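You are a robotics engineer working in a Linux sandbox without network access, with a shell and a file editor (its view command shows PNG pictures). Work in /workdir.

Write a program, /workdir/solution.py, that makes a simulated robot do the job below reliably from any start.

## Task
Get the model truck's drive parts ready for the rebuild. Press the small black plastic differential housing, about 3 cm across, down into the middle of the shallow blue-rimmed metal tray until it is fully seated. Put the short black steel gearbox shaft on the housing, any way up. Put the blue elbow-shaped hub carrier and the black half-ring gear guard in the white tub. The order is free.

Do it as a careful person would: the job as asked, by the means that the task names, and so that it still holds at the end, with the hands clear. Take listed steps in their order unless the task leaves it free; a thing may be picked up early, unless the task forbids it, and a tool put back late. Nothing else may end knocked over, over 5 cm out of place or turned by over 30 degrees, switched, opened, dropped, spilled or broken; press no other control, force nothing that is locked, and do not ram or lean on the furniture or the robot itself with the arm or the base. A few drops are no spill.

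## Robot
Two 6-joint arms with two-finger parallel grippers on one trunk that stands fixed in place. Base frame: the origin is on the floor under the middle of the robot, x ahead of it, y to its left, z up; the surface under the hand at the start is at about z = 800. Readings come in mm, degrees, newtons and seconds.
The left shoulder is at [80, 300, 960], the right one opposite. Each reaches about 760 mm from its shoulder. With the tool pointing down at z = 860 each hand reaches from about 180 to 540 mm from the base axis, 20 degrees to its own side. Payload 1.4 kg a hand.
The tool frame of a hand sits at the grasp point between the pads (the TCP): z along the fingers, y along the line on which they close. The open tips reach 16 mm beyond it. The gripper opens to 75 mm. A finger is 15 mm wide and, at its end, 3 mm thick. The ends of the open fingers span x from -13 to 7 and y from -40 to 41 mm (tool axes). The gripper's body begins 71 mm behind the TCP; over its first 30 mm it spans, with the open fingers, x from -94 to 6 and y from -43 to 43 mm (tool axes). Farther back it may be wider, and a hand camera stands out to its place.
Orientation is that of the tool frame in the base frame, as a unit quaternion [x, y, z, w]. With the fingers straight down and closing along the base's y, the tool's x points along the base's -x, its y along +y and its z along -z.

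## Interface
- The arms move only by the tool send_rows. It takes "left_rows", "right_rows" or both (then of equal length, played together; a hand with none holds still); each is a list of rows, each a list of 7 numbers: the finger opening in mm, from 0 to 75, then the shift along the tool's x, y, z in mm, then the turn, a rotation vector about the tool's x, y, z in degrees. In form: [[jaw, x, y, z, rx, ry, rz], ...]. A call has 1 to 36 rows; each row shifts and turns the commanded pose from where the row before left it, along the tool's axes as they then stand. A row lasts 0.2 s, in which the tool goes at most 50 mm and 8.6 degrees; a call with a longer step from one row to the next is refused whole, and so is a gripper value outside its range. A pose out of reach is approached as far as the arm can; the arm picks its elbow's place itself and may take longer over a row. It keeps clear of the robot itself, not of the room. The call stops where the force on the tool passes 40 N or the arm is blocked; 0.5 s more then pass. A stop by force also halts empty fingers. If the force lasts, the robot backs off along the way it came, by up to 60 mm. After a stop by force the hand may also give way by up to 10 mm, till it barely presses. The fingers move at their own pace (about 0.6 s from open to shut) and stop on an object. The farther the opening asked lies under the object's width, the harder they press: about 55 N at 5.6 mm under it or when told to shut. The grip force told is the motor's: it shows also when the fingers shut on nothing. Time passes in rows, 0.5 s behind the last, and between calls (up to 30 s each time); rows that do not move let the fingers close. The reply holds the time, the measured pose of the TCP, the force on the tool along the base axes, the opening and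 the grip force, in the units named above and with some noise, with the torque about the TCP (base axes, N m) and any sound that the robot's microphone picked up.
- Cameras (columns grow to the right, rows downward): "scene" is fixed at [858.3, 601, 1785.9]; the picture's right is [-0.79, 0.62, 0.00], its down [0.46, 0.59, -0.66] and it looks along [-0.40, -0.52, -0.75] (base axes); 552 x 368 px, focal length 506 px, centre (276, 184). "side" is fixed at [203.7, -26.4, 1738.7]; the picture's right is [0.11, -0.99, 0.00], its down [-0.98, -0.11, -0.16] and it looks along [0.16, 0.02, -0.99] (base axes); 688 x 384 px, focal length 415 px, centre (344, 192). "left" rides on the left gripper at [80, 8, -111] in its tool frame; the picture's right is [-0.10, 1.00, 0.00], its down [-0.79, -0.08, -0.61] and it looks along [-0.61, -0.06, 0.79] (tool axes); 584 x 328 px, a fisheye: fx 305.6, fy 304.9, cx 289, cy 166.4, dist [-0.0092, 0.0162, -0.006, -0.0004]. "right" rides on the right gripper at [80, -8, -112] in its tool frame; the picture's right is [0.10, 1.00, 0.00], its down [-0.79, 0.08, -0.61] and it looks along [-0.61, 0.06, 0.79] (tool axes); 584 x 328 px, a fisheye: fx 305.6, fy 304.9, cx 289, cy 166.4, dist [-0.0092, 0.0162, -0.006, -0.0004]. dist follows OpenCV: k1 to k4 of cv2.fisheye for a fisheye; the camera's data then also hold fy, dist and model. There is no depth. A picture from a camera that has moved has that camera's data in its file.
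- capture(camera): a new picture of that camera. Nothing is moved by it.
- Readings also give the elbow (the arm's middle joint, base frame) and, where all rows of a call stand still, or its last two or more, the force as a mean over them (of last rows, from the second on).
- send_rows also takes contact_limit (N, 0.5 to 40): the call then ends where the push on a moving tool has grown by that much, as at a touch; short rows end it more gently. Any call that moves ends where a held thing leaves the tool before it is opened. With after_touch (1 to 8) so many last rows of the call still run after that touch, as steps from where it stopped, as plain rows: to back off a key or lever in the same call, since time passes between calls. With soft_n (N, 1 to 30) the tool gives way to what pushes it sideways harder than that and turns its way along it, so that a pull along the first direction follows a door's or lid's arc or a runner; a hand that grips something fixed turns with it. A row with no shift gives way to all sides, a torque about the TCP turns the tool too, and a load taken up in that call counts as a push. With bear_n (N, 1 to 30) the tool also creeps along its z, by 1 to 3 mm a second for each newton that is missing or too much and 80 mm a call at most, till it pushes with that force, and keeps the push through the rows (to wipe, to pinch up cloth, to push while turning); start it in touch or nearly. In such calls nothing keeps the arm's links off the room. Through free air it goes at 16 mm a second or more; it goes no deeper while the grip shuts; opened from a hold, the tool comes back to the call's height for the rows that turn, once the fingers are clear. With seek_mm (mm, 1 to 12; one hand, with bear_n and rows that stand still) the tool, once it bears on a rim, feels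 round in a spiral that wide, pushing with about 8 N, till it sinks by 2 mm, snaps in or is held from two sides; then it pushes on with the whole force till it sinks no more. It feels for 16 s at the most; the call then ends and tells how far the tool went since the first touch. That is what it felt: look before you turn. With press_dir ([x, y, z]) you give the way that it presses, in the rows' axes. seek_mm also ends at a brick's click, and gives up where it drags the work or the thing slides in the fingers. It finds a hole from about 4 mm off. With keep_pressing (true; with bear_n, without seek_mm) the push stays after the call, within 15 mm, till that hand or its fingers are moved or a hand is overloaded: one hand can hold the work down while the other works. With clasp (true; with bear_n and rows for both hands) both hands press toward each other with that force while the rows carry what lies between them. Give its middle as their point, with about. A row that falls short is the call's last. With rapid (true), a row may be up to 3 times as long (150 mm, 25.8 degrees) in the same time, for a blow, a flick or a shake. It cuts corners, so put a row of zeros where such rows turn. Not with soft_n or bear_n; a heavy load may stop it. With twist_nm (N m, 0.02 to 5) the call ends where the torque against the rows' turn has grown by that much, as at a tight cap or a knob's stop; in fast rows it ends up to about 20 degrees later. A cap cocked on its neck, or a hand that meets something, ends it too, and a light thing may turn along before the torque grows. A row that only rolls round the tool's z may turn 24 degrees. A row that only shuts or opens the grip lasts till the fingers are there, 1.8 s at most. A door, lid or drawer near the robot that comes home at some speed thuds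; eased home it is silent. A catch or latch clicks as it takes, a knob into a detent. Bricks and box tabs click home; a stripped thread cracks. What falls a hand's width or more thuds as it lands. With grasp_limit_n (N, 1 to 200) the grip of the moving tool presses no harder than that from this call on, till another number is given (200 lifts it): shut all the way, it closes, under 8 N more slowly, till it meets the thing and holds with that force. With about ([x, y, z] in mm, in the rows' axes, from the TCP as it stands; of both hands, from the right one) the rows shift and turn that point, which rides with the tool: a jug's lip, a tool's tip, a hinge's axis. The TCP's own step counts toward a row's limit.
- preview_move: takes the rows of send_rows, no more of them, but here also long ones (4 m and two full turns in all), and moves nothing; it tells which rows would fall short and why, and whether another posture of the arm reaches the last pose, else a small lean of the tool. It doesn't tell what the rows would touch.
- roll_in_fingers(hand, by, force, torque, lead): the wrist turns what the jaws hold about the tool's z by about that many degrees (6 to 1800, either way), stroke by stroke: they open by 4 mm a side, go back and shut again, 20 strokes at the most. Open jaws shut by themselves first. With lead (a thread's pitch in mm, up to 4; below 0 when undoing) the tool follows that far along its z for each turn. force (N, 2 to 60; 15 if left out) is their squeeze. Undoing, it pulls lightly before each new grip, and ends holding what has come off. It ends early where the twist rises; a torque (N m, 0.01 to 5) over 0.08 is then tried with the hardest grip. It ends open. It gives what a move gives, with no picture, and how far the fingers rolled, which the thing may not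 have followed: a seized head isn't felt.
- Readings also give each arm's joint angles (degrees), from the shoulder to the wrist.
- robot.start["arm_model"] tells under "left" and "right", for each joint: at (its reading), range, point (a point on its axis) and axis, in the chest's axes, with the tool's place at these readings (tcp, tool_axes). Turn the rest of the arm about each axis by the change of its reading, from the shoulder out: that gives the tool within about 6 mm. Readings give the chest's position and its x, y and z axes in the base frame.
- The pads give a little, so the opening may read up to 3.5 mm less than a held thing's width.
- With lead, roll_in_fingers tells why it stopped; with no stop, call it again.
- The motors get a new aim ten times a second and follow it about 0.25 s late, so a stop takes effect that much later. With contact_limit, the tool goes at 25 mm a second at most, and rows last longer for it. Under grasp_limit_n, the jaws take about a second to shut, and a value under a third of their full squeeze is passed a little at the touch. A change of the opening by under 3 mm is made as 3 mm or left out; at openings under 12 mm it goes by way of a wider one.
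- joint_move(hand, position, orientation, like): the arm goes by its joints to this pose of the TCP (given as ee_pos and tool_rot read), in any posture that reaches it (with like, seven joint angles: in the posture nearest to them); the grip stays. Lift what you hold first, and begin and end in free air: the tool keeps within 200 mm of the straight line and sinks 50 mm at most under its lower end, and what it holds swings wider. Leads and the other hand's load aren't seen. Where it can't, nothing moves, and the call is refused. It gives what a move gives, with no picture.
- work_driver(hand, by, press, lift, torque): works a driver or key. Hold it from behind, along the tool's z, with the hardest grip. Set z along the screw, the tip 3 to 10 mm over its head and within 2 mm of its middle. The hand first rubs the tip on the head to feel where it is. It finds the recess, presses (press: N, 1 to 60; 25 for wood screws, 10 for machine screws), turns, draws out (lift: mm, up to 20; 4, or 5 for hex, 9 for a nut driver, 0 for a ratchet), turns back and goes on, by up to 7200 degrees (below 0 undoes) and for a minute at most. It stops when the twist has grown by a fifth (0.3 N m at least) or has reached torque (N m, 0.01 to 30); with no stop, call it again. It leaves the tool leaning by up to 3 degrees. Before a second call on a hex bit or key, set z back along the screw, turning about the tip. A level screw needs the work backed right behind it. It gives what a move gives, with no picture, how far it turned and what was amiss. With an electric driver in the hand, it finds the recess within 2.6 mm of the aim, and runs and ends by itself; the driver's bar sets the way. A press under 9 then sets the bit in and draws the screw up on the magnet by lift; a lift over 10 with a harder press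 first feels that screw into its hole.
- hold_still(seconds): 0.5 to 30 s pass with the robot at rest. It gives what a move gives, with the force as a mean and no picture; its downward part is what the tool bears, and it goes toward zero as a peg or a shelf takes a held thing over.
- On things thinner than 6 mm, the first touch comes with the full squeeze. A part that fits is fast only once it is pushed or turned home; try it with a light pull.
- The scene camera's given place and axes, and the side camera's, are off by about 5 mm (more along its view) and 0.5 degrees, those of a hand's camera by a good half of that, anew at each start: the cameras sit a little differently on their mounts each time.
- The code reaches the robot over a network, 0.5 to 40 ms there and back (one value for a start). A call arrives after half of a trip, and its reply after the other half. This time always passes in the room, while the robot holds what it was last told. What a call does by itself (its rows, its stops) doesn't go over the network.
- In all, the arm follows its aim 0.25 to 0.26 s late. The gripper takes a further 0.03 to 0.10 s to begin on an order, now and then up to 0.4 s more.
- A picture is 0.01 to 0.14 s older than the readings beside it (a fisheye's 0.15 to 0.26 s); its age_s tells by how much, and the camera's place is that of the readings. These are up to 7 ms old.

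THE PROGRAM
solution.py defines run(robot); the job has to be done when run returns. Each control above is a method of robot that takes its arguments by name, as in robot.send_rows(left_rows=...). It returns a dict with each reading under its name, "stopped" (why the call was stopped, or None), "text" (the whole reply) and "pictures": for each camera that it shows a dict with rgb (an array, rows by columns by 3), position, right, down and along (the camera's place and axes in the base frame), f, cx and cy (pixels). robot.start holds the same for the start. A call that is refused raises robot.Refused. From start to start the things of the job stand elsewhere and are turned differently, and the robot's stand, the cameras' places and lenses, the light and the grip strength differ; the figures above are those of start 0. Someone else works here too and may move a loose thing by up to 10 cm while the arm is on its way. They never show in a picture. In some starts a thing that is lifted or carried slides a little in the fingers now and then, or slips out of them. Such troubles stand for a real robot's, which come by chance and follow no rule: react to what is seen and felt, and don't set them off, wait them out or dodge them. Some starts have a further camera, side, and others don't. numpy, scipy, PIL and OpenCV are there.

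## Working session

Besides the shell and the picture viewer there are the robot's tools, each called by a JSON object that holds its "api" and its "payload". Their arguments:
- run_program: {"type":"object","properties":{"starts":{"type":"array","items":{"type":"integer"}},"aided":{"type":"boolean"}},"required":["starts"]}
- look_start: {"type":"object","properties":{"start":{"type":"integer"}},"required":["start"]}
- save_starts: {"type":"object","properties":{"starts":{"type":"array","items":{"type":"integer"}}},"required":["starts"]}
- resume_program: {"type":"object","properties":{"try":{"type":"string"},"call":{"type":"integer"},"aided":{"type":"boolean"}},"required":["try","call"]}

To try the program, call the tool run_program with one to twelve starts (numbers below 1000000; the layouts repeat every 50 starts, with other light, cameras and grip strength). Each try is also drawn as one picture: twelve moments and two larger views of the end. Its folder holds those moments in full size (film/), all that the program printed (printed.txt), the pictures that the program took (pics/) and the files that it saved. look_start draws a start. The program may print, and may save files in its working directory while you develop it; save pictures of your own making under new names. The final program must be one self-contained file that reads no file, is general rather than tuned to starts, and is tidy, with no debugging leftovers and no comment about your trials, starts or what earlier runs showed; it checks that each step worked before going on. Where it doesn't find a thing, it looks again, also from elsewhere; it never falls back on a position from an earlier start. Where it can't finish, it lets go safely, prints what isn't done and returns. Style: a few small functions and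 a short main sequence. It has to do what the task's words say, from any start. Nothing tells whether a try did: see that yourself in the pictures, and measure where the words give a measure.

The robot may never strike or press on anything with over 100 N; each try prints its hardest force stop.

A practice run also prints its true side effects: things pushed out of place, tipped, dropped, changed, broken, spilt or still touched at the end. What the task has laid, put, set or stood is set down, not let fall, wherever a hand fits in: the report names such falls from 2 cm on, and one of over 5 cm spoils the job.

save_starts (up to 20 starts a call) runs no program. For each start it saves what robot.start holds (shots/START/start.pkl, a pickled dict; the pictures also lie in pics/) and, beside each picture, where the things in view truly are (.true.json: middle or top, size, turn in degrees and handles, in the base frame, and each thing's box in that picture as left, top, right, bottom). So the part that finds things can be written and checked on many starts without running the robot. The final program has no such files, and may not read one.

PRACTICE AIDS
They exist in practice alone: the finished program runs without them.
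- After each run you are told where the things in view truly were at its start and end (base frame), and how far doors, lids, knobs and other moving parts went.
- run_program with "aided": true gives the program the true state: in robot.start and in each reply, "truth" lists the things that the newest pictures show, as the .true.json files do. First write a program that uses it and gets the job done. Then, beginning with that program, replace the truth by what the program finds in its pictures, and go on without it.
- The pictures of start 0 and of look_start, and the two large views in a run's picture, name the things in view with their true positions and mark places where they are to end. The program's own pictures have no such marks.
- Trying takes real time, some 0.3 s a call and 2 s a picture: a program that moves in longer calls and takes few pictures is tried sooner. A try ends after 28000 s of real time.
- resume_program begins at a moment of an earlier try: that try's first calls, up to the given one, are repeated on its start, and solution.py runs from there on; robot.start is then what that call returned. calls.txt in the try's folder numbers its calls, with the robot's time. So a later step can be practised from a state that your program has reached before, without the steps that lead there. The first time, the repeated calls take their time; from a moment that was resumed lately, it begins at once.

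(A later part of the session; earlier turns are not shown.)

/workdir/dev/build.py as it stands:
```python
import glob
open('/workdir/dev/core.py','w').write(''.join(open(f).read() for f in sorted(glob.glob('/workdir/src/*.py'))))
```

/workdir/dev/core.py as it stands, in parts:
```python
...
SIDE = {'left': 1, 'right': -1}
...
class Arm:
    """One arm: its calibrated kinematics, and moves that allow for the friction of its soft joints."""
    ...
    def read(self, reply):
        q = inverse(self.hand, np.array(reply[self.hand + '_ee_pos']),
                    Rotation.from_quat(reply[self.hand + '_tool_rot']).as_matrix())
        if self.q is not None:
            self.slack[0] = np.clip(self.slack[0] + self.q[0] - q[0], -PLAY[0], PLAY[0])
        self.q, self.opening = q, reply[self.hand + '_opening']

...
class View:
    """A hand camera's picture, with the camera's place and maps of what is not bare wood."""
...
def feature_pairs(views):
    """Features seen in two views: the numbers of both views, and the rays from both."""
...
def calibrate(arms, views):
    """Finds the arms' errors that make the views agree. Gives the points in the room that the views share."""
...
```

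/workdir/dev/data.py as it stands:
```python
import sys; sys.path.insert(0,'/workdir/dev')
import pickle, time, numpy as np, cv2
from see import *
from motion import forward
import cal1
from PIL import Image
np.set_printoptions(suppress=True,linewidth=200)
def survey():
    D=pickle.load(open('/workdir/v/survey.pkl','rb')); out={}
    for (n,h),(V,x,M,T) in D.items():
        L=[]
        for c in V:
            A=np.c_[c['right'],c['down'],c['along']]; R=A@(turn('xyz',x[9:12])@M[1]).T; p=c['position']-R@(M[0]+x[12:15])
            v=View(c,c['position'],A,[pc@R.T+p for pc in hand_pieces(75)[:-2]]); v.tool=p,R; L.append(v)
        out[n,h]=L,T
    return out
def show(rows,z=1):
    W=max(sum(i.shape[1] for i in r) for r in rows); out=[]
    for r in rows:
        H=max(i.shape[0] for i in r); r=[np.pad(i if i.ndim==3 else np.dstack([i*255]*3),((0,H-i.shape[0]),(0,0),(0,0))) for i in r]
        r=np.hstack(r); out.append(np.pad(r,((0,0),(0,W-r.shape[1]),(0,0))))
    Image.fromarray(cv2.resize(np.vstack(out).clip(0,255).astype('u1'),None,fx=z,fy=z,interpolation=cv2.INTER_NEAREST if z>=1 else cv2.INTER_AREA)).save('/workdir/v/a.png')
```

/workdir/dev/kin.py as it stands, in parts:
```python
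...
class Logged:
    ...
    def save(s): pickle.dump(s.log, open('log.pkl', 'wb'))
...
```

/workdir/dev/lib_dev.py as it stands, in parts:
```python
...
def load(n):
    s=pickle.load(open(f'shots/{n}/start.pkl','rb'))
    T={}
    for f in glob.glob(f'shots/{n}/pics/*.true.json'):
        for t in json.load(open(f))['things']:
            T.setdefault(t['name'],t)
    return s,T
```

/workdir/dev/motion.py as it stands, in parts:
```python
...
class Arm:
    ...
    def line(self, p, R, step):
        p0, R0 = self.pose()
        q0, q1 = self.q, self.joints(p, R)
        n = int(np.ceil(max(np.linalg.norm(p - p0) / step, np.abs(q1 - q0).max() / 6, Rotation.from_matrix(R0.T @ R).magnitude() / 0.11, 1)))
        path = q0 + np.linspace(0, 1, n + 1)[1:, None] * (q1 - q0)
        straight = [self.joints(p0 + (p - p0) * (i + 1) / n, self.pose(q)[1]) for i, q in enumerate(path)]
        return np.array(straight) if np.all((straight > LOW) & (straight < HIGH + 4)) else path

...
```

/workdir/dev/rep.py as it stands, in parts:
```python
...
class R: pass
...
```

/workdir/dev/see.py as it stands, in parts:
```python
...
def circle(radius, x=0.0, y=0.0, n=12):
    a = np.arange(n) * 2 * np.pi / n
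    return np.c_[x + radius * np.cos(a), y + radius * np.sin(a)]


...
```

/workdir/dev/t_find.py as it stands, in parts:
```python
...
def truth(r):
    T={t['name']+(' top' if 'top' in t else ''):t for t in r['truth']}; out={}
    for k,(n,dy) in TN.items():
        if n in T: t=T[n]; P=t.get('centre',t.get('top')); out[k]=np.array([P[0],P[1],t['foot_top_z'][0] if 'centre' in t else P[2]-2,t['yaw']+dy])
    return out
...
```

```bash
cd /workdir; for s in 0 1 3 4; do echo "== $s"; cat runs/022_start$s/trace.txt | cut -c1-170; done; ls runs/022_start4; ls dev
```

```text
== 0
c50 p23 survey 3187 
   tub [580.4 -80.5 797.4   0.1] err [-0.6 -1.5 -2.6  0. ] tilt 0 
   tray [519.5  25.4 797.3 339.8] err [-0.5 -1.6 -2.7 -0.2] tilt 0 
   carrier [427.  -18.7 797.7 562.9] err [-2.  -0.7 -2.3 -0.1] tilt 0 
   guard [534.3 134.4 795.6 102. ] err [ 0.3 -0.6 -4.4  0. ] tilt 0 
   housing [306.5  60.  798.6 553. ] err [-1.5  0.  -1.4 -1. ] tilt 0 
   shaft [401.8  72.8 796.9 437.3] err [-1.2 -0.2 -3.1 -3.7] tilt 0
c50 p23 PLAN guard 5.1 right [ 14.   12.8  13.5 330.    2. ] 40 tub [ 18.  12.   6. 100.]
c52 p24  refit guard d [ 2.7 -2.2 -0.1 -0.3] s 0.16 1 err [ 3.1 -2.7 -4.5 -0.3] tilt 0
c54 p25  refit guard d [-0.9  1.3  0.8 -0.4] s 0.25 2 err [ 2.2 -1.5 -3.6 -0.6] tilt 0
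c64 p25  unsettled [   0.3    2.2    7.4 -359.8    0.5]
c73 p25  unsettled [  -0.3   -0.5   -0.6 -360.2    0. ]
c74 p25  gripped 5.9 [-0.3  2.5  5.5  3.9]
c76 p26  refit guard d [ 1.6  5.8  1.  -3.8] s 0.59 1 err [ 5.   4.9 -3.2 -7.8] tilt 2
c76 p26  load [ 6.   0.4  1.  -3.8]
c78 p27  refit tub d [ 1.1 -1.3  0.8 -0.9] s 0.21 1 err [ 0.5 -2.8 -1.7  0. ] tilt 0
c90 p27  in hand [2.6 1.8 6.4 4.8] tilt 2.0 open 5.9
c92 p27  released guard rel [-15.1 -13.1   4.  -71. ] tilt 0.0
c92 p27 PLAN carrier 5.6 right [ -7.  13.   8. 270.  24.] 20 tub [  0.   6.  18. 120.]
c94 p28  refit carrier d [-1.2 -0.5 -0.5  1. ] s 0.14 1 err [-3.2 -1.2 -2.8  1. ] tilt 0
c96 p29  refit carrier d [-0.3  0.9 -0.9  0.1] s 0.15 2 err [-3.5 -0.3 -3.8  1. ] tilt 0
c109 p29  unsettled [  -0.3    0.5   -0.3 -719.9   -0.1]
c110 p29  gripped 25.4 [-1.3 -2.5  4.1 -1.1]
c112 p30  refit carrier d [0. 0. 0. 0.] s 1.00 0 err [-3.   0.1 -2.4  1.1] tilt 0
c112 p30  load None
c114 p31  refit tub d [ 0.8  1.5  0.6 -4.8] s 0.17 1 err [ 0.2 -1.2 -1.2  0. ] tilt 0
c126 p31  unsettled [-0.4  0.3  0.8  0.  -0.1]
c126 p31  in hand [-1.7 -0.3  5.4 -1.4] tilt 1.0 open 25.4
c128 p31  released carrier rel [  10.    -0.3    4.  -138. ] tilt 90.0
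c128 p31 PLAN housing 2.7 left [  0.    1.5   5.  180.   14.3] 20 tray [  0.   0.   2. 110.]
c131 p32  refit housing d [ 2.2  0.5 -0.4  0.4] s 0.15 1 err [ 0.7  0.6 -1.8 -0.6] tilt 0
c133 p33  refit housing d [ 0.4  0.6 -0.2  0.5] s 0.18 2 err [ 1.1  1.2 -2.  -0.1] tilt 0
c144 p33  unsettled [   0.4   -0.4    1.  -720.4    0. ]
c145 p33  gripped 13.3 [-2.  -1.4  1.   1. ]
c147 p34  refit housing d [-0.4 -1.  -0.2 -2.9] s 0.17 1 err [ 1.7 -0.1 -0.2 -3.3] tilt 1
c147 p34  load [ -0.7  -0.9  -0.2 357.1]
c149 p35  refit tray d [0.  1.2 0.7 0.4] s 0.13 1 err [-0.5 -0.4 -2.   0.2] tilt 0
c151 p36  refit tray d [0.2 0.5 0.6 0.1] s 0.12 2 err [-0.3  0.1 -1.4  0.3] tilt 0
c164 p36  unsettled [  -0.9    1.    -0.3 -359.9   -0.2]
c164 p36  in hand [-3.9  0.2  1.7  0.6] tilt 3.0 open 13.3
c166 p36  pressed 15 [-3.0, 1.9, 15.2]
c169 p36  released housing rel [ -3.2   3.1   2.  114. ] tilt 0.0
c171 p37  refit housing d [-3.9  6.5  0.4  5.7] s 0.30 1 err [-2.1  1.6 -1.   2. ] tilt 0
c173 p38  refit housing d [-3.5  5.5 -0.   4.6] s 0.21 2 err [-1.7  0.6 -1.4  0.9] tilt 0
c175 p39  refit housing d [-3.4  5.3 -0.1  4.8] s 0.28 3 err [-1.7  0.4 -1.5  1.1] tilt 0
c175 p39 PLAN shaft 12.4 right [-8.   0.   5.   0.   8.8] 10 None [360.   0. 801.   0.]
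c178 p40  refit shaft d [-0.9 -0.5 -0.2 -0.5] s 0.15 1 err [-2.1 -0.7 -3.3 -4.2] tilt 0
c180 p41  refit shaft d [-0.   0.3 -0.1 -0.4] s 0.16 2 err [-2.2 -0.4 -3.4 -4.6] tilt 0
c190 p41  unsettled [   0.1   -1.     0.1 -359.9    0. ]
c194 p41  gripped 9.0 [ 2.2 -1.   3.4  3.9]
c196 p42  refit shaft d [0. 0. 0. 0.] s 1.00 0 err [-1.4 -1.2 -1.8 -4.2] tilt 1
c196 p42  load None
c209 p42  unsettled [-0.2 -0.2 -0.9  0.  -0.2]
c209 p42  in hand [2.2 0.1 1.9 4. ] tilt 0.0 open 9.0
c211 p42  released shaft rel [-21.  157.9  -2.  -89. ] tilt 0.0
c213 p43  refit shaft d [-1.1 -0.7 -0.3  0.6] s 0.18 1 err [-3.1 -0.7  0.7 -4.4] tilt 0
c215 p44  refit shaft d [-0.6 -0.7 -0.7  0.9] s 0.21 2 err [-2.6 -0.7  0.3 -4.1] tilt 0
c217 p45  refit shaft d [-0.5 -0.9 -0.9  0.8] s 0.24 3 err [-2.5 -0.9  0.1 -4.2] tilt 0
c217 p45 PLAN shaft 8.9 left [-8.   0.   5.   0.   8.8] 20 housing [  1.5   0.   13.  180. ]
c220 p46  refit shaft d [-1.   0.2 -0.3  1. ] s 0.20 1 err [-3.   0.2  0.7 -4. ] tilt 0
c222 p47  refit shaft d [ 0.4  0.2 -0.6  0.2] s 0.18 2 err [-2.5  0.4  0.2 -3.8] tilt 0
c232 p47  unsettled [-0.   0.2  0.1  0.1 -0.2]
c241 p47  unsettled [ 1.2 -0.9 -0.2 -0.1  0.3]
c242 p47  gripped 8.7 [ 3.4 -0.9  0.6  4.9]
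c244 p48  refit shaft d [0. 0. 0. 0.] s 1.00 0 err [-3.   0.1  0.2 -4.9] tilt 1
c244 p48  load None
c246 p49  refit tray d [-0.2  1.7  0.3  0.5] s 0.12 1 err [-0.4  0.7 -1.1  0.8] tilt 0
c248 p50  refit tray d [ 0.1  0.4  0.2 -0. ] s 0.12 2 err [-0.3  1.1 -1.   0.8] tilt 0
c263 p50  unsettled [   0.3   -0.2   -0.8 -720.1   -0. ]
c263 p50  in hand [ 1.4 -0.1  1.2  4.7] tilt 1.0 open 8.7
c265 p50  released shaft rel [ -5.    0.3   0.  168. ] tilt 46.0
c267 p51  refit shaft d [0. 0. 0. 0.] s 1.00 0 err [ 1.7  1.6 11.6  8.3] tilt 46
c269 p52  refit shaft d [0. 0. 0. 0.] s 1.00 0 err [ 1.7  1.6 11.6  8.3] tilt 46
c271 p53  refit shaft d [0. 0. 0. 0.] s 1.00 0 err [ 1.7  1.6 11.6  8.3] tilt 46
calls 273 pics 54 t 352.8 real 585
== 1
c50 p23 survey 3159 
   tub [ 579.  -149.8  797.   -27.2] err [-1.   0.2 -3.   0. ] tilt 0 
   tray [584.1 -18.4 796.2 207.7] err [-2.9 -0.4 -3.8  0.7] tilt 0 
   carrier [409.9 -72.1 798.4 588.2] err [-2.1 -0.1 -1.6  0.2] tilt 0 
   guard [617.7 130.6 795.1 225.9] err [-1.3  0.6 -4.9 -0.1] tilt 0 
   housing [505.1 159.9 798.2 601.8] err [-1.9 -0.1 -1.8 -1.2] tilt 0 
   shaft [392.6  32.9 798.6 677.7] err [-1.4  0.9 -1.4 -3.3] tilt 0
c50 p23 PLAN guard 5.8 left [ 22.8   2.3  13.5 110.    2. ] 27 None [340. -20. 801. 255.]
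c53 p24  refit guard d [ 0.8 -0.  -0.8  0.4] s 0.15 1 err [-0.5  0.6 -5.7  0.3] tilt 0
c55 p25  refit guard d [ 1.4 -0.  -0.7  1. ] s 0.15 2 err [ 0.9  0.6 -6.5  1.3] tilt 0
c64 p25  unsettled [  -0.7   -0.1   -0.8 -360.1   -0.2]
c73 p25  unsettled [   1.2   -0.3    1.8 -360.3    0.3]
c74 p25  gripped 3.7 [ 6.5 -0.8  4.3  6.9]
c76 p26  refit guard d [ 3.1 -3.4 -0.2  6. ] s 0.16 1 err [-2.  -0.9 -1.7 -1. ] tilt 1
c76 p26  load [ 4.2 -2.  -0.2  6. ]
c92 p26  unsettled [   0.3    1.4   -0.5 -360.     0. ]
c92 p26  in hand [ 5.6 -0.9 -0.5  7. ] tilt 1.0 open 3.7
c94 p26  released guard rel [-131. -234.    0.   -8.] tilt 0.0
c96 p27  refit guard d [ 4.2  0.8 -1.3  6.8] s 0.16 1 err [-1.8 -0.2 -0.3 -0.2] tilt 0
c98 p28  refit guard d [ 4.9  0.5 -1.6  6.2] s 0.16 2 err [-1.1 -0.5 -0.6 -0.8] tilt 0
c100 p29  refit guard d [ 4.8  0.5 -1.5  6.5] s 0.16 3 err [-1.2 -0.5 -0.5 -0.5] tilt 0
c100 p29 PLAN guard 1.2 right [-16.   -4.5  13.5 450.    2. ] 20 tub [ 18. -12.   6. 300.]
c103 p30  refit guard d [ 4.1  0.4 -0.8  5.9] s 0.16 1 err [-1.9 -0.6  0.2 -1.1] tilt 0
c105 p31  refit guard d [ 0.9 -0.1 -1.  -0.5] s 0.16 2 err [-1.  -0.7 -0.8 -1.6] tilt 0
c118 p31  unsettled [  -1.4   -1.8   -1.4 -720.1   -0. ]
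c119 p31  gripped 5.5 [3.3 1.8 2.  7.7]
c121 p32  refit guard d [ 7.4 -0.3  0.2  3.3] s 0.17 1 err [ 4.1 -0.8 -1.5 -4.2] tilt 1
c121 p32  load [7.3 0.9 0.2 3.3]
c123 p33  refit tub d [-1.1  0.8 -0.5  6.4] s 0.15 1 err [-2.   1.  -3.6  0. ] tilt 0
c133 p33  unsettled [  -1.6    0.1   -0.  -360.    -0.2]
c142 p33  unsettled [  -1.5    0.1   -5.7 -360.    -0.2]
c142 p33  in hand [2.2 1.3 7.3 6.8] tilt 1.0 open 5.5
c144 p33  released guard rel [16.  9.  4. 19.] tilt 0.0
c144 p33 PLAN carrier 5.2 right [ -3.   1.   8. 180.  31.] 34 tub [  0.  24.  12. 260.]
c146 p34  refit carrier d [ 1.1  1.1 -0.9 -1.4] s 0.13 1 err [-1.   1.  -2.5 -1.2] tilt 0
c148 p35  refit carrier d [ 0.8  1.1 -1.2  0.3] s 0.14 2 err [-0.2  2.1 -3.7 -0.9] tilt 0
c162 p35  gripped 30.1 [-2.6 -1.   4.1  1. ]
c164 p36  refit carrier d [ 1.4  3.6  0.  -1.8] s 0.12 1 err [ 3.4  6.3 -3.  -2.5] tilt 0
c164 p36  load [  3.5   1.4   0.  358.2]
c166 p37  refit tub d [ 0.7 -2.2 -0.5 -2.8] s 0.19 1 err [-1.3 -1.2 -4.   0. ] tilt 0
c177 p37  unsettled [ 0.7  0.2 -0.1 -0.2 -0.1]
c177 p37  in hand [-3.8 -1.4  8.1  0.9] tilt 0.0 open 30.1
c179 p37  released carrier rel [-17.   7.   3. -32.] tilt 5.0
c179 p37 PLAN housing 4.3 left [  0.    1.5   5.  180.   14.3] 34 tray [  0.   0.   2. 290.]
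c182 p38  refit housing d [ 1.   1.5 -0.4  0.2] s 0.16 1 err [-0.8  1.4 -2.1 -1. ] tilt 0
c184 p39  refit housing d [ 0.3  0.4 -0.4  0.6] s 0.16 2 err [-0.5  1.8 -2.6 -0.4] tilt 0
c198 p39  unsettled [  -0.2    0.3    0.5 -720.2    0.1]
c199 p39  gripped 14.0 [  0.1  -1.8   2.5 359.7]
c201 p40  refit housing d [ 4.   0.8  0.3 -7.5] s 0.33 1 err [ 3.7  1.3 -1.5 -7.2] tilt 2
c201 p40  load [  2.5  -3.1   0.3 352.5]
c203 p41  refit tray d [ 0.3  0.9  0.1 -0.2] s 0.12 1 err [-2.6  0.5 -3.7  0.6] tilt 0
c205 p42  refit tray d [ 0.4  0.  -0.2  0.7] s 0.12 2 err [-2.2  0.5 -4.   1.3] tilt 0
c215 p42  unsettled [  -0.2    1.1    3.2 -359.9    0. ]
c219 p42  in hand [ 0.1 -0.5  4.   0.7] tilt 3.0 open 13.8
c221 p42  pressed 7 [2.2, -2.2, 5.2]
c224 p42  released housing rel [ -2.2   2.3   2.  -61. ] tilt 0.0
c226 p43  refit housing d [ 0.9  2.2 -0.2  8.6] s 0.25 1 err [-2.3  1.7 -4.1 -0.1] tilt 0
c228 p44  refit housing d [ 2.   1.7 -0.4  8.5] s 0.20 2 err [-1.3  1.2 -4.4 -0.3] tilt 0
c230 p45  refit housing d [ 2.4  1.2 -0.8  8.3] s 0.20 3 err [-0.8  0.7 -4.8 -0.4] tilt 0
c230 p45 PLAN shaft 10.4 left [-8.   0.   5.   0.   8.8] 34 housing [  1.5   0.   13.  180. ]
c232 p46  refit shaft d [ 1.  -0.4 -0.2  0.4] s 0.14 1 err [-0.4  0.5 -1.5 -2.8] tilt 0
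c234 p47  refit shaft d [ 0.4 -0.4 -0.5 -0.3] s 0.15 2 err [-0.   0.2 -2.1 -3.1] tilt 0
c240 p47  gripped 8.6 [-0.7 -0.2  1.6  4.7]
c242 p48  refit shaft d [0. 0. 0. 0.] s 1.00 0 err [ 0.8 -0.8 -0.5 -4.7] tilt 0
c242 p48  load None
c244 p49  refit tray d [-2.8  1.8  0.1 -0.1] s 0.12 1 err [-3.   0.3 -3.9  0.1] tilt 0
c246 p50  refit tray d [ 0.1 -0.1  0.1  0.2] s 0.12 2 err [-2.9  0.3 -3.7  0.3] tilt 0
c255 p50  unsettled [  -0.5   -0.     0.9 -720.    -0. ]
c264 p50  unsettled [  -2.     0.4   -0.9 -720.    -0.4]
c264 p50  in hand [-0.5 -0.4  4.9  4.8] tilt 1.0 open 8.6
c266 p50  released shaft rel [  5.6   2.4  13.  176. ] tilt 0.0
c268 p51  refit shaft d [0. 0. 0. 0.] s 1.00 0 err [ 1.7 -0.5 -4.  -4.7] tilt 0
c270 p52  refit shaft d [0. 0. 0. 0.] s 1.00 0 err [ 1.7 -0.5 -4.  -4.7] tilt 0
c272 p53  refit shaft d [0. 0. 0. 0.] s 1.00 0 err [ 1.7 -0.5 -4.  -4.7] tilt 0
calls 274 pics 54 t 349.9 real 584
== 3
c50 p23 survey 3196 
   tub [ 594.  -108.9  795.8  -12. ] err [-0.   1.1 -4.2  0. ] tilt 0 
   tray [586.7 138.1 795.2 427.6] err [ 0.7  1.1 -4.8  0.6] tilt 0 
   carrier [289.   77.2 799.9 291. ] err [-1.  -0.8 -0.1 -1. ] tilt 0 
   guard [608.1  41.2 794.  154.4] err [ 0.1  1.2 -6.  -0.6] tilt 0 
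   housing [376.4  99.3 799.  229.1] err [-1.6  0.3 -1.  -0.9] tilt 0 
   shaft [ 339.9 -143.4  797.8  562.5] err [-0.1 -0.4 -2.2 -3.5] tilt 0
c50 p23 PLAN guard 5.5 right [-11.3   8.4  13.5 230.    2. ] 40 tub [ -6.  18.  12. 180.]
c52 p24  refit guard d [-1.9  2.6 -0.2 -3.1] s 0.14 1 err [-1.8  3.8 -6.2 -3.7] tilt 0
c54 p25  refit guard d [ 0.1 -0.5  0.8  0.5] s 0.15 2 err [-1.6  3.3 -5.4 -3.1] tilt 0
c69 p25  unsettled [  -0.1    0.6   -1.9 -359.9    0.2]
c70 p25  gripped 6.0 [ 1.1 -4.5  6.7  6.2]
c72 p26  refit guard d [ 4.4  2.3  0.4 -5.2] s 0.16 1 err [  2.2   5.9  -4.6 -11.4] tilt 1
c72 p26  load [ 4.9  0.5  0.4 -5.2]
c74 p27  refit tub d [-1.7  1.2  0.3  6.7] s 0.22 1 err [-1.7  2.3 -3.9  0. ] tilt 0
c85 p27  unsettled [-0.5 -1.2 -1.8 -0.1 -0.2]
c85 p27  in hand [-0.1 -2.2  6.7  6.4] tilt 1.0 open 6.0
c87 p27  released guard rel [  4. -18.   4.   1.] tilt 0.0
c87 p27 PLAN carrier 5.0 right [-7. 13.  8. 90. 24.] 40 tub [ 18. -12.  12. 260.]
c89 p28  refit carrier d [-0.2  0.8 -0.1 -0. ] s 0.13 1 err [-1.2 -0.  -0.3 -1. ] tilt 0
c91 p29  refit carrier d [ 1.   0.   0.1 -0. ] s 0.14 2 err [-0.2 -0.  -0.2 -1.1] tilt 0
the right arm stopped: out of reach
c92 p29 PLAN carrier 5.0 right [-7. 13.  8. 90. 24.] 40 tub [ 18. -12.  12. 260.]
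c94 p30  refit carrier d [ 1.1  0.9 -0.3  0.1] s 0.13 1 err [ 0.8  0.9 -0.5 -0.9] tilt 0
c96 p31  refit carrier d [ 0.1  0.2 -0.2 -0.2] s 0.13 2 err [ 1.   1.1 -0.6 -1.1] tilt 0
the right arm stopped: out of reach
c97 p31 PLAN carrier 5.0 right [-7. 13.  8. 90. 24.] 40 tub [ 18. -12.  12. 260.]
c99 p32  refit carrier d [ 0.3  0.2 -0.2  0.5] s 0.14 1 err [ 1.3  1.3 -0.8 -0.7] tilt 0
c101 p33  refit carrier d [-0.3 -0.1 -0.  -0.1] s 0.13 2 err [ 1.1  1.1 -0.8 -0.8] tilt 0
the right arm stopped: out of reach
c102 p33 PLAN housing 1.9 left [  0.    1.5   5.  180.   14.3] 20 tray [  0.   0.   2. 100.]
c105 p34  refit housing d [ 1.3  1.4 -0.5  0.6] s 0.14 1 err [-0.3  1.6 -1.5 -0.3] tilt 0
c107 p35  refit housing d [ 0.1  0.2 -0.3  0.2] s 0.16 2 err [-0.3  1.9 -1.8 -0.1] tilt 0
c120 p35  unsettled [   1.    -0.9    0.9 -360.    -0. ]
c121 p35  gripped 13.7 [ -0.8  -2.1   0.  359.3]
c123 p36  refit housing d [ 1.9  1.1 -0.1 -2.4] s 0.20 1 err [ 1.3  2.5 -0.2 -1.6] tilt 2
c123 p36  load [  2.1  -0.7  -0.1 357.6]
c125 p37  refit tray d [-0.6  0.   0.5  0.4] s 0.12 1 err [ 0.1  1.1 -4.4  1. ] tilt 0
c127 p38  refit tray d [-0.1  0.2  0.3 -0.1] s 0.12 2 err [ 0.   1.3 -4.1  0.9] tilt 0
c136 p38  unsettled [  -0.1    0.3    0.4 -360.1    0.1]
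c145 p38  unsettled [   1.    -1.     0.8 -360.     0.2]
c145 p38  in hand [ -0.7  -1.5   2.3 358.1] tilt 5.0 open 13.2
c147 p38  pressed 13 [-4.8, 1.1, 13.4]
c150 p38  released housing rel [ 0.  0.  2. 99.] tilt 0.0
c152 p39  refit housing d [-0.1 -0.9  0.  -1.4] s 0.31 1 err [-0.1  0.5 -4.1 -0.5] tilt 0
c154 p40  refit housing d [-0.1 -1.1 -0.1 -0.2] s 0.29 2 err [-0.1  0.2 -4.2  0.7] tilt 0
c156 p41  refit housing d [-0.3 -1.2 -0.1 -0.1] s 0.37 3 err [-0.3  0.2 -4.2  0.8] tilt 0
c156 p41 PLAN shaft 11.3 right [ -8.    0.    5.  180.    8.8] 0 None [380. -20. 801. 315.]
c159 p42  refit shaft d [ 0.3  0.1 -0.1  0.1] s 0.17 1 err [ 0.2 -0.3 -2.4 -3.4] tilt 0
c161 p43  refit shaft d [ 0.6 -0.6 -0.1 -0.1] s 0.20 2 err [ 0.8 -0.9 -2.5 -3.5] tilt 0
c170 p43  gripped 8.6 [ 0.6 -0.3  2.1  3.4]
c172 p44  refit shaft d [ 0.3  0.3 -0.   0.3] s 0.21 1 err [ 0.4  0.3 -1.5 -3.2] tilt 0
c172 p44  load [ 0.4  0.1 -0.   0.3]
c185 p44  unsettled [-0.5 -1.5 -0.7  0.  -0.1]
c185 p44  in hand [-2.1  0.   1.7  4. ] tilt 2.0 open 8.6
c187 p44  released shaft rel [163.8 202.   -2.  152. ] tilt 0.0
c189 p45  refit shaft d [ 0.1 -1.8 -0.3  0.6] s 0.21 1 err [-0.9  1.2  0.7 -3.4] tilt 0
c191 p46  refit shaft d [ 0.1 -1.8 -0.4  0.6] s 0.21 2 err [-0.9  1.2  0.6 -3.4] tilt 0
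c193 p47  refit shaft d [ 0.1 -1.8 -0.4  0.6] s 0.19 3 err [-0.9  1.2  0.6 -3.4] tilt 0
c193 p47 PLAN shaft 8.1 left [-8.   0.   5.   0.   8.8] 20 housing [  1.5   0.   13.  180. ]
c197 p48  refit shaft d [-0.8 -0.4 -0.3  0.8] s 0.16 1 err [-1.8  2.6  0.7 -3.2] tilt 0
c199 p49  refit shaft d [ 0.3 -0.3 -0.7 -0.4] s 0.16 2 err [-1.4  2.3  0.  -3.6] tilt 0
c210 p49  unsettled [  -0.1    0.3   -0.6 -360.     0. ]
c211 p49  gripped 8.4 [ 3.8 -1.   0.7  3.6]
c213 p50  refit shaft d [0. 0. 0. 0.] s 1.00 0 err [-1.3  3.   0.1 -3.9] tilt 1
c213 p50  load None
c215 p51  refit tray d [-1.6  0.4  0.2  0.4] s 0.12 1 err [-1.6  1.8 -3.9  0.3] tilt 0
c217 p52  refit tray d [0.2 0.3 0.1 0.1] s 0.12 2 err [-1.4  2.1 -3.9  0.4] tilt 0
c227 p52  unsettled [  -0.1    0.    -0.4 -720.1   -0. ]
c230 p52  in hand [ 3.4 -0.8  3.9  3.8] tilt 0.0 open 8.4
c232 p52  released shaft rel [  -2.2    0.5    3.  -180. ] tilt 28.0
c234 p53  refit shaft d [0. 0. 0. 0.] s 1.00 0 err [-3.4  2.7  5.9  0.9] tilt 28
c236 p54  refit shaft d [0. 0. 0. 0.] s 1.00 0 err [-3.4  2.7  5.9  0.9] tilt 28
c238 p55  refit shaft d [0. 0. 0. 0.] s 1.00 0 err [-3.4  2.7  5.9  0.9] tilt 28
calls 240 pics 56 t 325.0 real 549
== 4
c50 p23 survey 3263 
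   tub [ 531.4 -148.6  796.8   -2.7] err [ 1.4  1.4 -3.2  0. ] tilt 0 
   tray [613.8  42.4 794.5 252.2] err [-0.2  3.4 -5.5  0.2] tilt 0 
   carrier [352.  -20.3 798.6  61.4] err [ 0.   2.7 -1.4  0.4] tilt 0 
   guard [514.6 126.6 794.8  94.4] err [-0.4  3.6 -5.2  1.4] tilt 0 
   housing [410.  -46.4 797.3 645.7] err [-0.   1.6 -2.7 -0.3] tilt 0 
   shaft [470.6 -61.4 794.5 139. ] err [ 0.6  1.6 -5.5 -3. ] tilt 0
c50 p23 PLAN guard 3.3 right [ 14.   12.8  13.5 330.    2. ] 34 tub [ 18.  12.   6. 100.]
c52 p24  refit guard d [ 1.3  2.3  0.1 -0.3] s 0.16 1 err [ 0.9  5.9 -5.1  1.1] tilt 0
c54 p25  refit guard d [-0.2 -0.5 -0.1  0.1] s 0.15 2 err [ 0.7  5.4 -5.2  1.3] tilt 0
c64 p25  unsettled [   0.3    0.4    2.8 -359.8    0.3]
c73 p25  unsettled [  -1.7   -1.1   -2.8 -360.    -0.4]
c74 p25  gripped 6.0 [-2.6 -0.1  8.5  3.8]
c76 p26  refit guard d [2.7 7.5 0.6 9. ] s 0.23 1 err [ 4.6 10.2 -5.9  5.2] tilt 1
c76 p26  load [7.9 0.8 0.6 9. ]
c78 p27  refit tub d [0. 0. 0. 0.] s 1.00 0 err [ 1.4  1.4 -3.2  0. ] tilt 0
the tub is not where it was
c78 p27 search tub [(0.54, [277.0, -17.0, 798.0, 24.0]), (0.67, [279.0, 107.0, 790.0, 10.0])]
c88 p32 search tub [(0.11, [530.0, -149.0, 797.0, 13.0]), (0.54, [214.0, -1.0, 762.0, -44.0])]
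c88 p32 PLAN guard 1.7 right [ 14.   12.8  13.5 -30.    2. ] 34 tub [ 18.  12.   6. 100.]
c90 p33  refit tub d [0. 0. 0. 0.] s 1.00 0 err [ 0.2  1.1 -3.2  0. ] tilt 0
the tub is not where it was
c90 p33 search tub [(0.67, [294.0, 90.0, 794.0, 49.0]), (0.73, [157.0, 83.0, 810.0, 55.0])]
c100 p38 search tub [(0.11, [530.0, -150.0, 797.0, 4.0]), (0.54, [217.0, -1.0, 764.0, -24.0])]
c100 p38 PLAN guard 1.6 right [ 14.   12.8  13.5 -30.    2. ] 34 tub [ 18.  12.   6. 100.]
c102 p39  refit tub d [0. 0. 0. 0.] s 1.00 0 err [ 0.7  0.4 -3.6  0. ] tilt 0
the tub is not where it was
c102 p39 search tub [(0.55, [280.0, 44.0, 801.0, 15.0]), (0.75, [292.0, 222.0, 807.0, -106.0])]
c112 p44 search tub [(0.11, [531.0, -149.0, 797.0, -5.0]), (0.54, [215.0, -5.0, 764.0, 12.0])]
c112 p44 PLAN carrier 1.4 right [ 14.   12.8  13.5 -30.    2. ] 34 tub [  0. -24.   6.   0.]
c114 p45  refit tub d [-0.5  1.1 -0.6  5.8] s 0.12 1 err [-0.2  2.2 -3.7  0. ] tilt 0
c125 p45  in hand [1.3 0.6 4.1 7.5] tilt 7.0 open 5.8
c127 p45  released guard rel [17.1  0.8  4.  92. ] tilt 0.0
c127 p45 PLAN carrier 2.9 right [ -7.  13.   8. 270.  24.] 0 tub [ 0. 18. 12. 20.]
c129 p46  refit carrier d [ 0.9 -0.9 -0.3  0.7] s 0.13 1 err [ 1.   1.7 -1.7  1.1] tilt 0
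c131 p47  refit carrier d [ 1.2  0.  -2.   1.3] s 1.36 2 err [-31.8 -37.2  -3.7  -0.5] tilt 0
the carrier is not where it was
c131 p47 search carrier [(0.12, [391.0, 19.0, 794.0, 425.0]), (0.53, [702.0, 88.0, 808.0, 512.0])]
c131 p47 PLAN carrier 2.9 right [-3.  1.  8.  0. 31.] 27 tub [12. 18.  6. 60.]
c133 p48  refit carrier d [-2.6  4.7  0.2 -2.3] s 0.13 1 err [ 4.3  7.9 -8.9 -1.8] tilt 0
c135 p49  refit carrier d [-1.1  0.2  0.6  0.3] s 0.18 2 err [ 3.2  8.1 -8.3 -1.5] tilt 0
c147 p49  unsettled [  -1.1   -0.4    1.8 -359.9    0. ]
c148 p49  gripped 30.4 [-10.5  -1.8   6.5   5.6]
c150 p50  refit carrier d [-1.5 -2.7 -0.5  3.2] s 0.15 1 err [ 2.3  7.1 -3.4 -2.3] tilt 1
c150 p50  load [-3.1  0.  -0.5  3.2]
c152 p51  refit tub d [-1.4 -7.6 -0.2  1.1] s 0.13 1 err [-0.6  0.6 -3.9  0. ] tilt 0
c169 p51  unsettled [ 1.2 -1.3  0.1 -0.2 -0.2]
c169 p51  in hand [-10.8   0.5   4.8   6.7] tilt 11.0 open 30.4
c171 p51  released carrier rel [-10.5  10.6   3.  151. ] tilt 5.0
c171 p51 PLAN housing 3.3 left [ 0.   1.5  5.   0.  14.3] 34 tray [  0.   0.   2. 100.]
c174 p52  refit housing d [-1.  -1.  -0.2 -0.8] s 0.12 1 err [-1.   0.6 -2.9 -1.1] tilt 0
c176 p53  refit housing d [-0.1 -0.1  0.1  0.1] s 0.14 2 err [-1.1  0.5 -2.8 -1. ] tilt 0
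c189 p53  gripped 15.0 [-0.6 -0.1  2.1  2. ]
c191 p54  refit housing d [-0.9  4.  -0.3 -1.4] s 0.21 1 err [-0.4  3.1  5.2 -0.4] tilt 14
c191 p54  load [-4.1  0.2 -0.3 -1.4]
c193 p55  refit tray d [-1.   0.1  0.3  0.2] s 0.12 1 err [-1.3  3.5 -5.2  0.3] tilt 0
c195 p56  refit tray d [-0.1  0.1  0.1 -0.1] s 0.12 2 err [-1.4  3.5 -5.1  0.3] tilt 0
c205 p56  unsettled [  -2.7    1.4   -0.9 -360.2   -0.7]
c214 p56  unsettled [   2.2   -0.6    2.4 -359.9    0.4]
c214 p56  in hand [-1.6 -2.2 -0.3 -1.3] tilt 15.0 open 13.7
c216 p56  pressed 7 [0.4, -0.2, 11.5]
c219 p56  released housing rel [  0.2   2.2   2.  105. ] tilt 0.0
c221 p57  refit housing d [ 5.7 -2.7 -0.6  3.2] s 0.26 1 err [ 3.3  2.9 -5.7  2.5] tilt 0
c223 p58  refit housing d [ 4.8 -2.5 -0.9  4.2] s 0.25 2 err [ 2.4  3.  -6.   3.4] tilt 0
c225 p59  refit housing d [ 4.6 -2.4 -0.9  4.4] s 0.27 3 err [ 2.3  3.1 -6.   3.7] tilt 0
c225 p59 PLAN shaft 9.8 left [ -8.    0.    5.  180.    8.8] 34 housing [  1.5   0.   13.  180. ]
c227 p60  refit shaft d [-0.2 -1.3 -0.2  0.3] s 0.18 1 err [ 0.4  0.3 -5.6 -2.6] tilt 0
c229 p61  refit shaft d [ 0.5 -0.3 -0.2  0.6] s 0.20 2 err [ 0.9 -0.  -5.9 -2.1] tilt 0
c239 p61  unsettled [   0.7   -1.8    3.2 -360.1    0.4]
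c248 p61  unsettled [   0.3   -0.8    1.6 -360.     0.1]
c249 p61  gripped 8.8 [-2.2 -2.3  4.   4.2]
c251 p62  refit shaft d [0. 0. 0. 0.] s 1.00 0 err [ 3.1 -0.1 -2.  -4.3] tilt 2
c251 p62  load None
c253 p63  refit tray d [ 0.6 -2.2  0.5 -4.3] s 0.12 1 err [ 0.3  2.4 -4.6  0. ] tilt 0
c255 p64  refit tray d [-0.4  0.2  0.4  0.2] s 0.12 2 err [-0.1  2.6 -4.2  0.2] tilt 0
c266 p64  in hand [-4.  -2.9  3.6  4.8] tilt 1.0 open 8.7
c268 p64  released shaft rel [  -5.    -0.6    9.  -170. ] tilt 4.0
c270 p65  refit shaft d [0. 0. 0. 0.] s 1.00 0 err [  4.1   5.3  -1.1 -10.7] tilt 4
c272 p66  refit shaft d [0. 0. 0. 0.] s 1.00 0 err [  4.1   5.3  -1.1 -10.7] tilt 4
c274 p67  refit shaft d [0. 0. 0. 0.] s 1.00 0 err [  4.1   5.3  -1.1 -10.7] tilt 4
calls 276 pics 68 t 402.6 real 695
calls.txt
film
film.png
log.pkl
pics
printed.txt
solution.py
trace.txt
__pycache__
aims.py
back.py
build.py
cal1.py
cal2.py
calfit.py
calls.py
cam.py
carve.py
core.py
crops.py
data.py
ex.py
exp_noise.py
exp_shaft.py
handfit.py
handfit2.py
joints.py
kin.py
learn.py
lib_dev.py
mont.py
motion.py
ortho1.py
ortho2.py
refits.py
rep.py
resid.py
ring.py
sag.py
see.py
sfm1.py
sfm2.py
sfm3.py
sfm4.py
survey_exp.py
t_cloud.py
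t_dbg.py
t_false.py
t_find.py
t_find2.py
t_noise.py
t_plan.py
t_tips.py
t_tub.py
tubv.py
vox.py
wrap.py
```

View /workdir/start0/pics/000_scene.png

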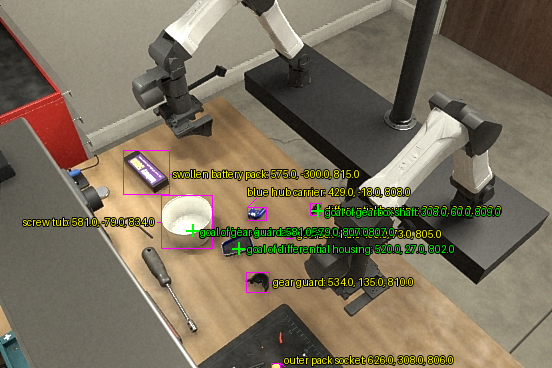

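```bash
cd /workdir; cat dev/t_find.py; cat dev/learn.py | head -70; python3 -c "
import json;d=json.load(open([f for f in __import__('glob').glob('shots/0/pics/*scene*.true.json')][0]));print(json.dumps(d)[:1800])"; ls -d runs/*
```

```text
import sys; sys.path.insert(0,'/workdir/dev')
import build, core, pickle, time
from core import *
np.set_printoptions(suppress=True,linewidth=220)
TN={'tub':('screw tub',0),'tray':('blue parts tray top',0),'carrier':('blue hub carrier',0),'guard':('gear guard',0),'housing':('differential housing',-45),'shaft':('gearbox shaft',-62)}
def truth(r):
    T={t['name']+(' top' if 'top' in t else ''):t for t in r['truth']}; out={}
    for k,(n,dy) in TN.items():
        if n in T: t=T[n]; P=t.get('centre',t.get('top')); out[k]=np.array([P[0],P[1],t['foot_top_z'][0] if 'centre' in t else P[2]-2,t['yaw']+dy])
    return out
class R: pass
def replay(run):
    L=pickle.load(open(run+'/log.pkl','rb')); r=R(); r.start=L[0][2]; arms={h:Arm(r,h) for h in SIDE}; V=[]
    for n,k,rep in L:
        if n=='send_rows':
            for a in arms.values(): a.read(rep)
        if n=='capture' and k['camera'] in SIDE: h=k['camera']; V.append(View(arms[h],rep['pictures'][h]))
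    return arms,V,truth(r.start)
def tr(k,*a):
    if k=='search': S.append([(round(s,2),p) for s,p in a[1]])
core.TRACE=tr
def report(V,T):
    things={}; s=''
    for name in OUTLINES:
        S.clear(); p=search(V,name,things)
        other=[sc for sc,q in S[0] if np.hypot(*(q-T[name])[:2])>12]; flip=[sc for sc,q in S[0] if np.hypot(*(q-T[name])[:2])<=12 and abs(wrap(q[3]-T[name][3]))>30]
        if p is None: s+=f'{name[:4]} NONE {S[0][0][0]:.2f} {(S[0][0][1]-T[name]).round()}|'; continue
        things[name]=p; e=p-T[name]
        s+='%s %.2f/%s/%s %4.1f %4.1f %4.1f %3d|'%(name[:4],S[0][0][0],'%.2f'%min(flip) if flip and name!='tub' else '-','%.2f'%min(other) if other else '-',*e[:3],round(wrap(e[3])) if name!='tub' else 0)
    return s
S=[]
if __name__=='__main__':
  out={}
  for n in range(8):
    arms,V,T=replay(f'runs/018_start{n}')
    t0=time.time(); pts=calibrate(list(arms.values()),V); t1=time.time()
    print(n,report(V,T),round(t1-t0,1),round(time.time()-t1,1))
    for v in V: v.maps=None
    out[n]=arms,V,T,pts
    for a in arms.values(): a.robot=None
  pickle.dump(out,open('v/joint.pkl','wb'))
from vox import *
from see import prism
def rod(x0,x1,r,z=5,y=0):
    c=circle(r,y,z,8); return np.array([(x,*p) for x in (x0,x1) for p in c])
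def wall(pts,high,t=1.1):
    pts=np.reshape(pts,(-1,2))
    return [prism(np.r_[circle(t,*a,4),circle(t,*b,4)],0,high) for a,b in zip(pts,pts[1:])]
MODELS={
 'housing':('differential housing',-45,24,[-10,-3.5,14,-6,14,6,-10,4, 12, -16,-3,-8,-5,-8,5,-16,4, 5, -11,-7,7,13, 2,7,7,13],
     lambda w:[prism(w[:8],0,w[8]),prism(w[9:17],0,w[17]),prism(circle(1.7,*w[18:20],6),*w[20:22]),prism(circle(1.7,*w[22:24],6),*w[24:26])]),
 'shaft':('gearbox shaft',-58,24,[-13,-2,5,-15,16,2,10,13,5,0],lambda w:[rod(*w[0:3],y=w[9]),rod(*w[3:6],y=w[9]),rod(*w[6:9],y=w[9])]),
 'guard':('gear guard',0,38,[-18,-16,-20,-2,-16,11,-6,19,6,18,17,9,24,-7, 19, -24,-20,-22,8,-10,21,2,20,2,2, 4, 2,20,16,11,23,-8,2,2, 4, -19,-16,-19,8,-2,14,-2,0,-12,-16, 8],
     lambda w:wall(w[:14],w[14])+[prism(w[15:25],0,w[25]),prism(w[26:34],0,w[34]),prism(w[35:45],0,w[45])]),
 'carrier':('blue hub carrier',0,32,[-19,10,4,12,4,17,-19,17,16, -16,11,-15,-2,-6,-12,2,-9,3,11,15, -4,19,5,7,-9, -5,-14,16],
     lambda w:[prism(w[:8],0,w[8]),prism(w[9:19],0,w[19]),rod(*w[20:25]),prism(circle(2.5,*w[25:27],6),10,w[27])]),
 'tray':('blue parts tray top',0,48,[-30,-20,30,-12,30,14,-30,22,12,0.9],lambda w:[prism(w[:8],0,w[8],w[9])]),
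}
def learn(key,w0=None,iters=6,maxd=400):
    name,dyaw,rad,w,f=MODELS[key]; w=np.array(w if w0 is None else w0,float); wi=w.copy()
    ss=sets(name,rad,maxd); P=[]
    for s in ss: s[3][3]+=dyaw; P.append([Patch(v,'cover',s[3][:3]+[0,0,8],rad) for v in s[2]])
    poses=np.array([s[3]+[0,0,2,0] for s in ss]); true=np.array([s[3] for s in ss])
    sig=np.full(len(w),3.); h=np.full(len(w),.5)
    if key=='tray': sig[:8]=20; sig[9]=.1; h[9]=.02
    def res(w): 
        pcs=f(w); return np.concatenate([((p.draw(placed(pcs,pose))-p.seen)*p.free).ravel() for pp,pose in zip(P,poses) for p in pp]+[(w-wi)/sig*4])
    for it in range(iters):
        poses=np.array([fit(pp,f(w),np.r_[pose[:3],t[3]],(20,20,20,.05),3) for pp,pose,t in zip(P,poses,true)])
        d=poses-true; loc=np.array([turn('z',-t[3])@k[:3] for k,t in zip(d,true)])
        m=loc.mean(0)*[1,1,0]
        poses[:,:3]-=[turn('z',t[3])@m for t in true]
        for k in range(2):
            e=res(w); J=np.array([(res(w+d)-res(w-d))/(2*d.sum()) for d in np.diag(h)]); w+=np.linalg.solve(J@J.T,-J@e)
        print(round(e@e),m.round(1),end=' ')
    print('\n',key,w.round(1).tolist())
    rows=[[],[]]
    al=sorted([(-p.scale,i,j) for i,pp in enumerate(P) for j,p in enumerate(pp)])[:8]
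    for _,i,j in al:
        p=P[i][j]; im=cv2.remap(ss[i][2][j].picture['rgb'],cv2.resize(ss[i][2][j].pixels(p.points),(220,220)),None,cv2.INTER_CUBIC); im=(255*(im/255)**.65).astype('u1')
        for pc in placed(f(w),poses[i]):
            v=(pc-p.at)@p.axes; uv=((v[:,:2]/v[:,2:]*p.f+p.half)+.5)*220/(2*p.half+1)
            cv2.polylines(im,[cv2.convexHull(uv.astype(np.int32))],True,(255,0,0),1)
        rows[0].append(im); rows[1].append(cv2.resize(.5+(p.seen-p.draw(placed(f(w),poses[i])))/2,(220,220)))
    pickle.dump((w,[(s[0],s[1]) for s in ss],poses,true),open(f'v/model_{key}.pkl','wb'))
    return rows
if __name__=='__main__':
    rows=[]
    for k in sys.argv[1:]: rows+=learn(k,iters=4)
    show(rows)
{"time_s": 0.0, "things": [{"name": "differential housing", "centre": [308.0, 60.0, 806.0], "size": [27.0, 29.0, 13.0], "yaw": -121.0, "tilt": 0, "foot_top_z": [800.0, 813.0], "box": [310, 203, 321, 215]}, {"name": "blue parts tray", "top": [520.0, 27.0, 802.0], "size": [44.0, 28.0], "yaw": -20.0}, {"name": "gearbox shaft", "centre": [403.0, 73.0, 805.0], "size": [20.0, 30.0, 10.0], "yaw": 139.0, "tilt": 0, "foot_top_z": [800.0, 810.0], "box": [285, 227, 293, 238]}, {"name": "blue hub carrier", "centre": [429.0, -18.0, 808.0], "size": [39.0, 33.0, 17.0], "yaw": -157.0, "tilt": 0, "foot_top_z": [800.0, 817.0], "box": [247, 207, 266, 220]}, {"name": "screw tub", "centre": [581.0, -79.0, 834.0], "size": [114.0, 114.0, 67.0], "yaw": 176.0, "tilt": 0, "foot_top_z": [800.0, 867.0], "box": [161, 195, 212, 248]}, {"name": "gear guard", "centre": [534.0, 135.0, 810.0], "size": [51.0, 43.0, 19.0], "yaw": 102.0, "tilt": 0, "foot_top_z": [800.0, 819.0], "box": [246, 272, 269, 292]}, {"name": "8 mm socket screw", "centre": [565.0, 324.0, 804.0], "size": [11.0, 6.0, 5.0], "yaw":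 -90.0, "tilt": 9, "foot_top_z": [801.0, 808.0]}, {"name": "swollen battery pack", "centre": [575.0, -300.0, 815.0], "size": [139.0, 47.0, 30.0], "yaw": -85.0, "tilt": 0, "foot_top_z": [800.0, 830.0], "box": [123, 150, 169, 194]}, {"name": "wire offcut", "centre": [580.0, 265.0, 804.0], "size": [21.0, 16.0, 5.0], "yaw": -90.0, "tilt": 0, "foot_top_z": [801.0, 807.0]}, {"name": "wire offcut", "centre": [620.0, 246.0, 804.0], "size": [24.0, 9.0, 5.0], "yaw": -90.0, "tilt": 0, "foot_top_z": [802.0, 806.0]}, {"name": "outer pack socket", "centre": [626.0, 308.0, 806.0], "size": [15.0, 8.0, 17.0], "yaw": -16.0, "tilt": 90, "foot_top_z": [802.0, 810.0], "box": [271, 363, 280, 368]}, {"name": "black battery lead", "c
runs/003_start0
runs/004_start3
runs/005_start9
runs/006_start9
runs/007_start9
runs/008_start9
runs/009_start9
runs/010_start9
runs/011_start9
runs/012_start9
runs/013_start9
runs/014_start9
runs/015_start9
runs/016_start9
runs/017_start9
runs/018_start0
runs/018_start1
runs/018_start2
runs/018_start3
runs/018_start4
runs/018_start5
runs/018_start6
runs/018_start7
runs/019_start3
runs/020_start2
runs/021_start2
runs/022_start0
runs/022_start1
runs/022_start3
runs/022_start4
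runs/023_start0
runs/024_start0
runs/025_start0
```

```bash
cd /workdir; cat > dev/sets.py <<'EOF'
"""survey data sets with cached feature pairs"""
from rep import *
import os
def load(run):
    L=pickle.load(open(f'/workdir/runs/{run}/log.pkl','rb')); r=R(); r.start=L[0][2]; arms={h:Arm(r,h) for h in SIDE}; V=[]
    for n,k,rep in L:
        if n=='send_rows':
            for h,a in arms.items():
                if h+'_rows' in k: a.read(rep)
        if n=='capture' and k['camera'] in SIDE and len(V)<24: V.append(View(arms[k['camera']],rep['pictures'][k['camera']]))
    for a in arms.values(): a.robot=None
    f=f'/workdir/v/pairs_{run}.npy'
    if not os.path.exists(f): np.save(f,feature_pairs(V))
    return list(arms.values()),V,truth(r.start),np.load(f)
RUNS=[f'018_start{n}' for n in range(8)]+[f'022_start{n}' for n in (0,1,3,4)]
def cal(arms,V,pairs):
    core.feature_pairs=lambda v:pairs
    return core.calibrate(arms,V)
EOF
cat > /tmp/a.py <<'EOF'
import sys; sys.path.insert(0,'/workdir/dev')
from sets import *
ims=[]
for run in RUNS:
    arms,V,T,pairs=load(run); P=cal(arms,V,pairs)
    near=P[(np.abs(P[:,2]-798)<6)&(P[:,0]<800)&(P[:,0]>150)&(np.abs(P[:,1])<450)]
    A=np.c_[np.ones(len(near)),(near[:,:2]-[450,0])/100]; w=np.ones(len(near))
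    for _ in range(20): c=np.linalg.lstsq(A*w[:,None],(near[:,2]-800)*w,rcond=None)[0]; w=1/np.sqrt(1+((A@c-near[:,2]+800)/.7)**2)**2
    print(run,len(P),len(near),c.round(2).tolist(),np.median(np.abs(A@c-near[:,2]+800)).round(2))
    if len(ims)<2:
        im=np.full((400,1000,3),255,'u1')
        for p in P:
            cv2.circle(im,(int((p[0]-150)*.7),int(250-(p[2]-800)*8)),1,(0,0,0))
            if abs(p[2]-798)<6: cv2.circle(im,(int(750-p[1]*.5),int(400-(p[0]-100)*.5)),1,(255,0,0))
        cv2.line(im,(0,250),(480,250),(0,0,255)); ims.append(im)
cv2.imwrite('v/a.png',np.vstack(ims)[...,::-1])
EOF
python3 /tmp/a.py
```

```text
018_start0 1994 617 [0.03, -0.93, 0.23] 2.06
018_start1 1925 673 [-0.15, -1.37, 0.23] 2.01
018_start2 2334 734 [-0.65, -0.47, -0.03] 1.76
018_start3 1623 542 [0.15, -0.86, -0.14] 2.26
018_start4 1603 675 [-0.8, -1.67, 0.72] 1.71
018_start5 2293 980 [-3.03, -0.01, 0.8] 1.69
018_start6 2417 758 [-0.29, -0.58, -0.1] 2.33
018_start7 2336 1008 [-0.75, -0.64, 0.02] 2.04
022_start0 2046 611 [-0.74, -0.48, 0.03] 2.06
022_start1 2081 754 [0.0, -1.32, 0.9] 2.12
022_start3 1744 544 [-0.46, -0.96, 0.05] 2.04
022_start4 2292 969 [0.23, -2.21, 0.4] 1.97
```

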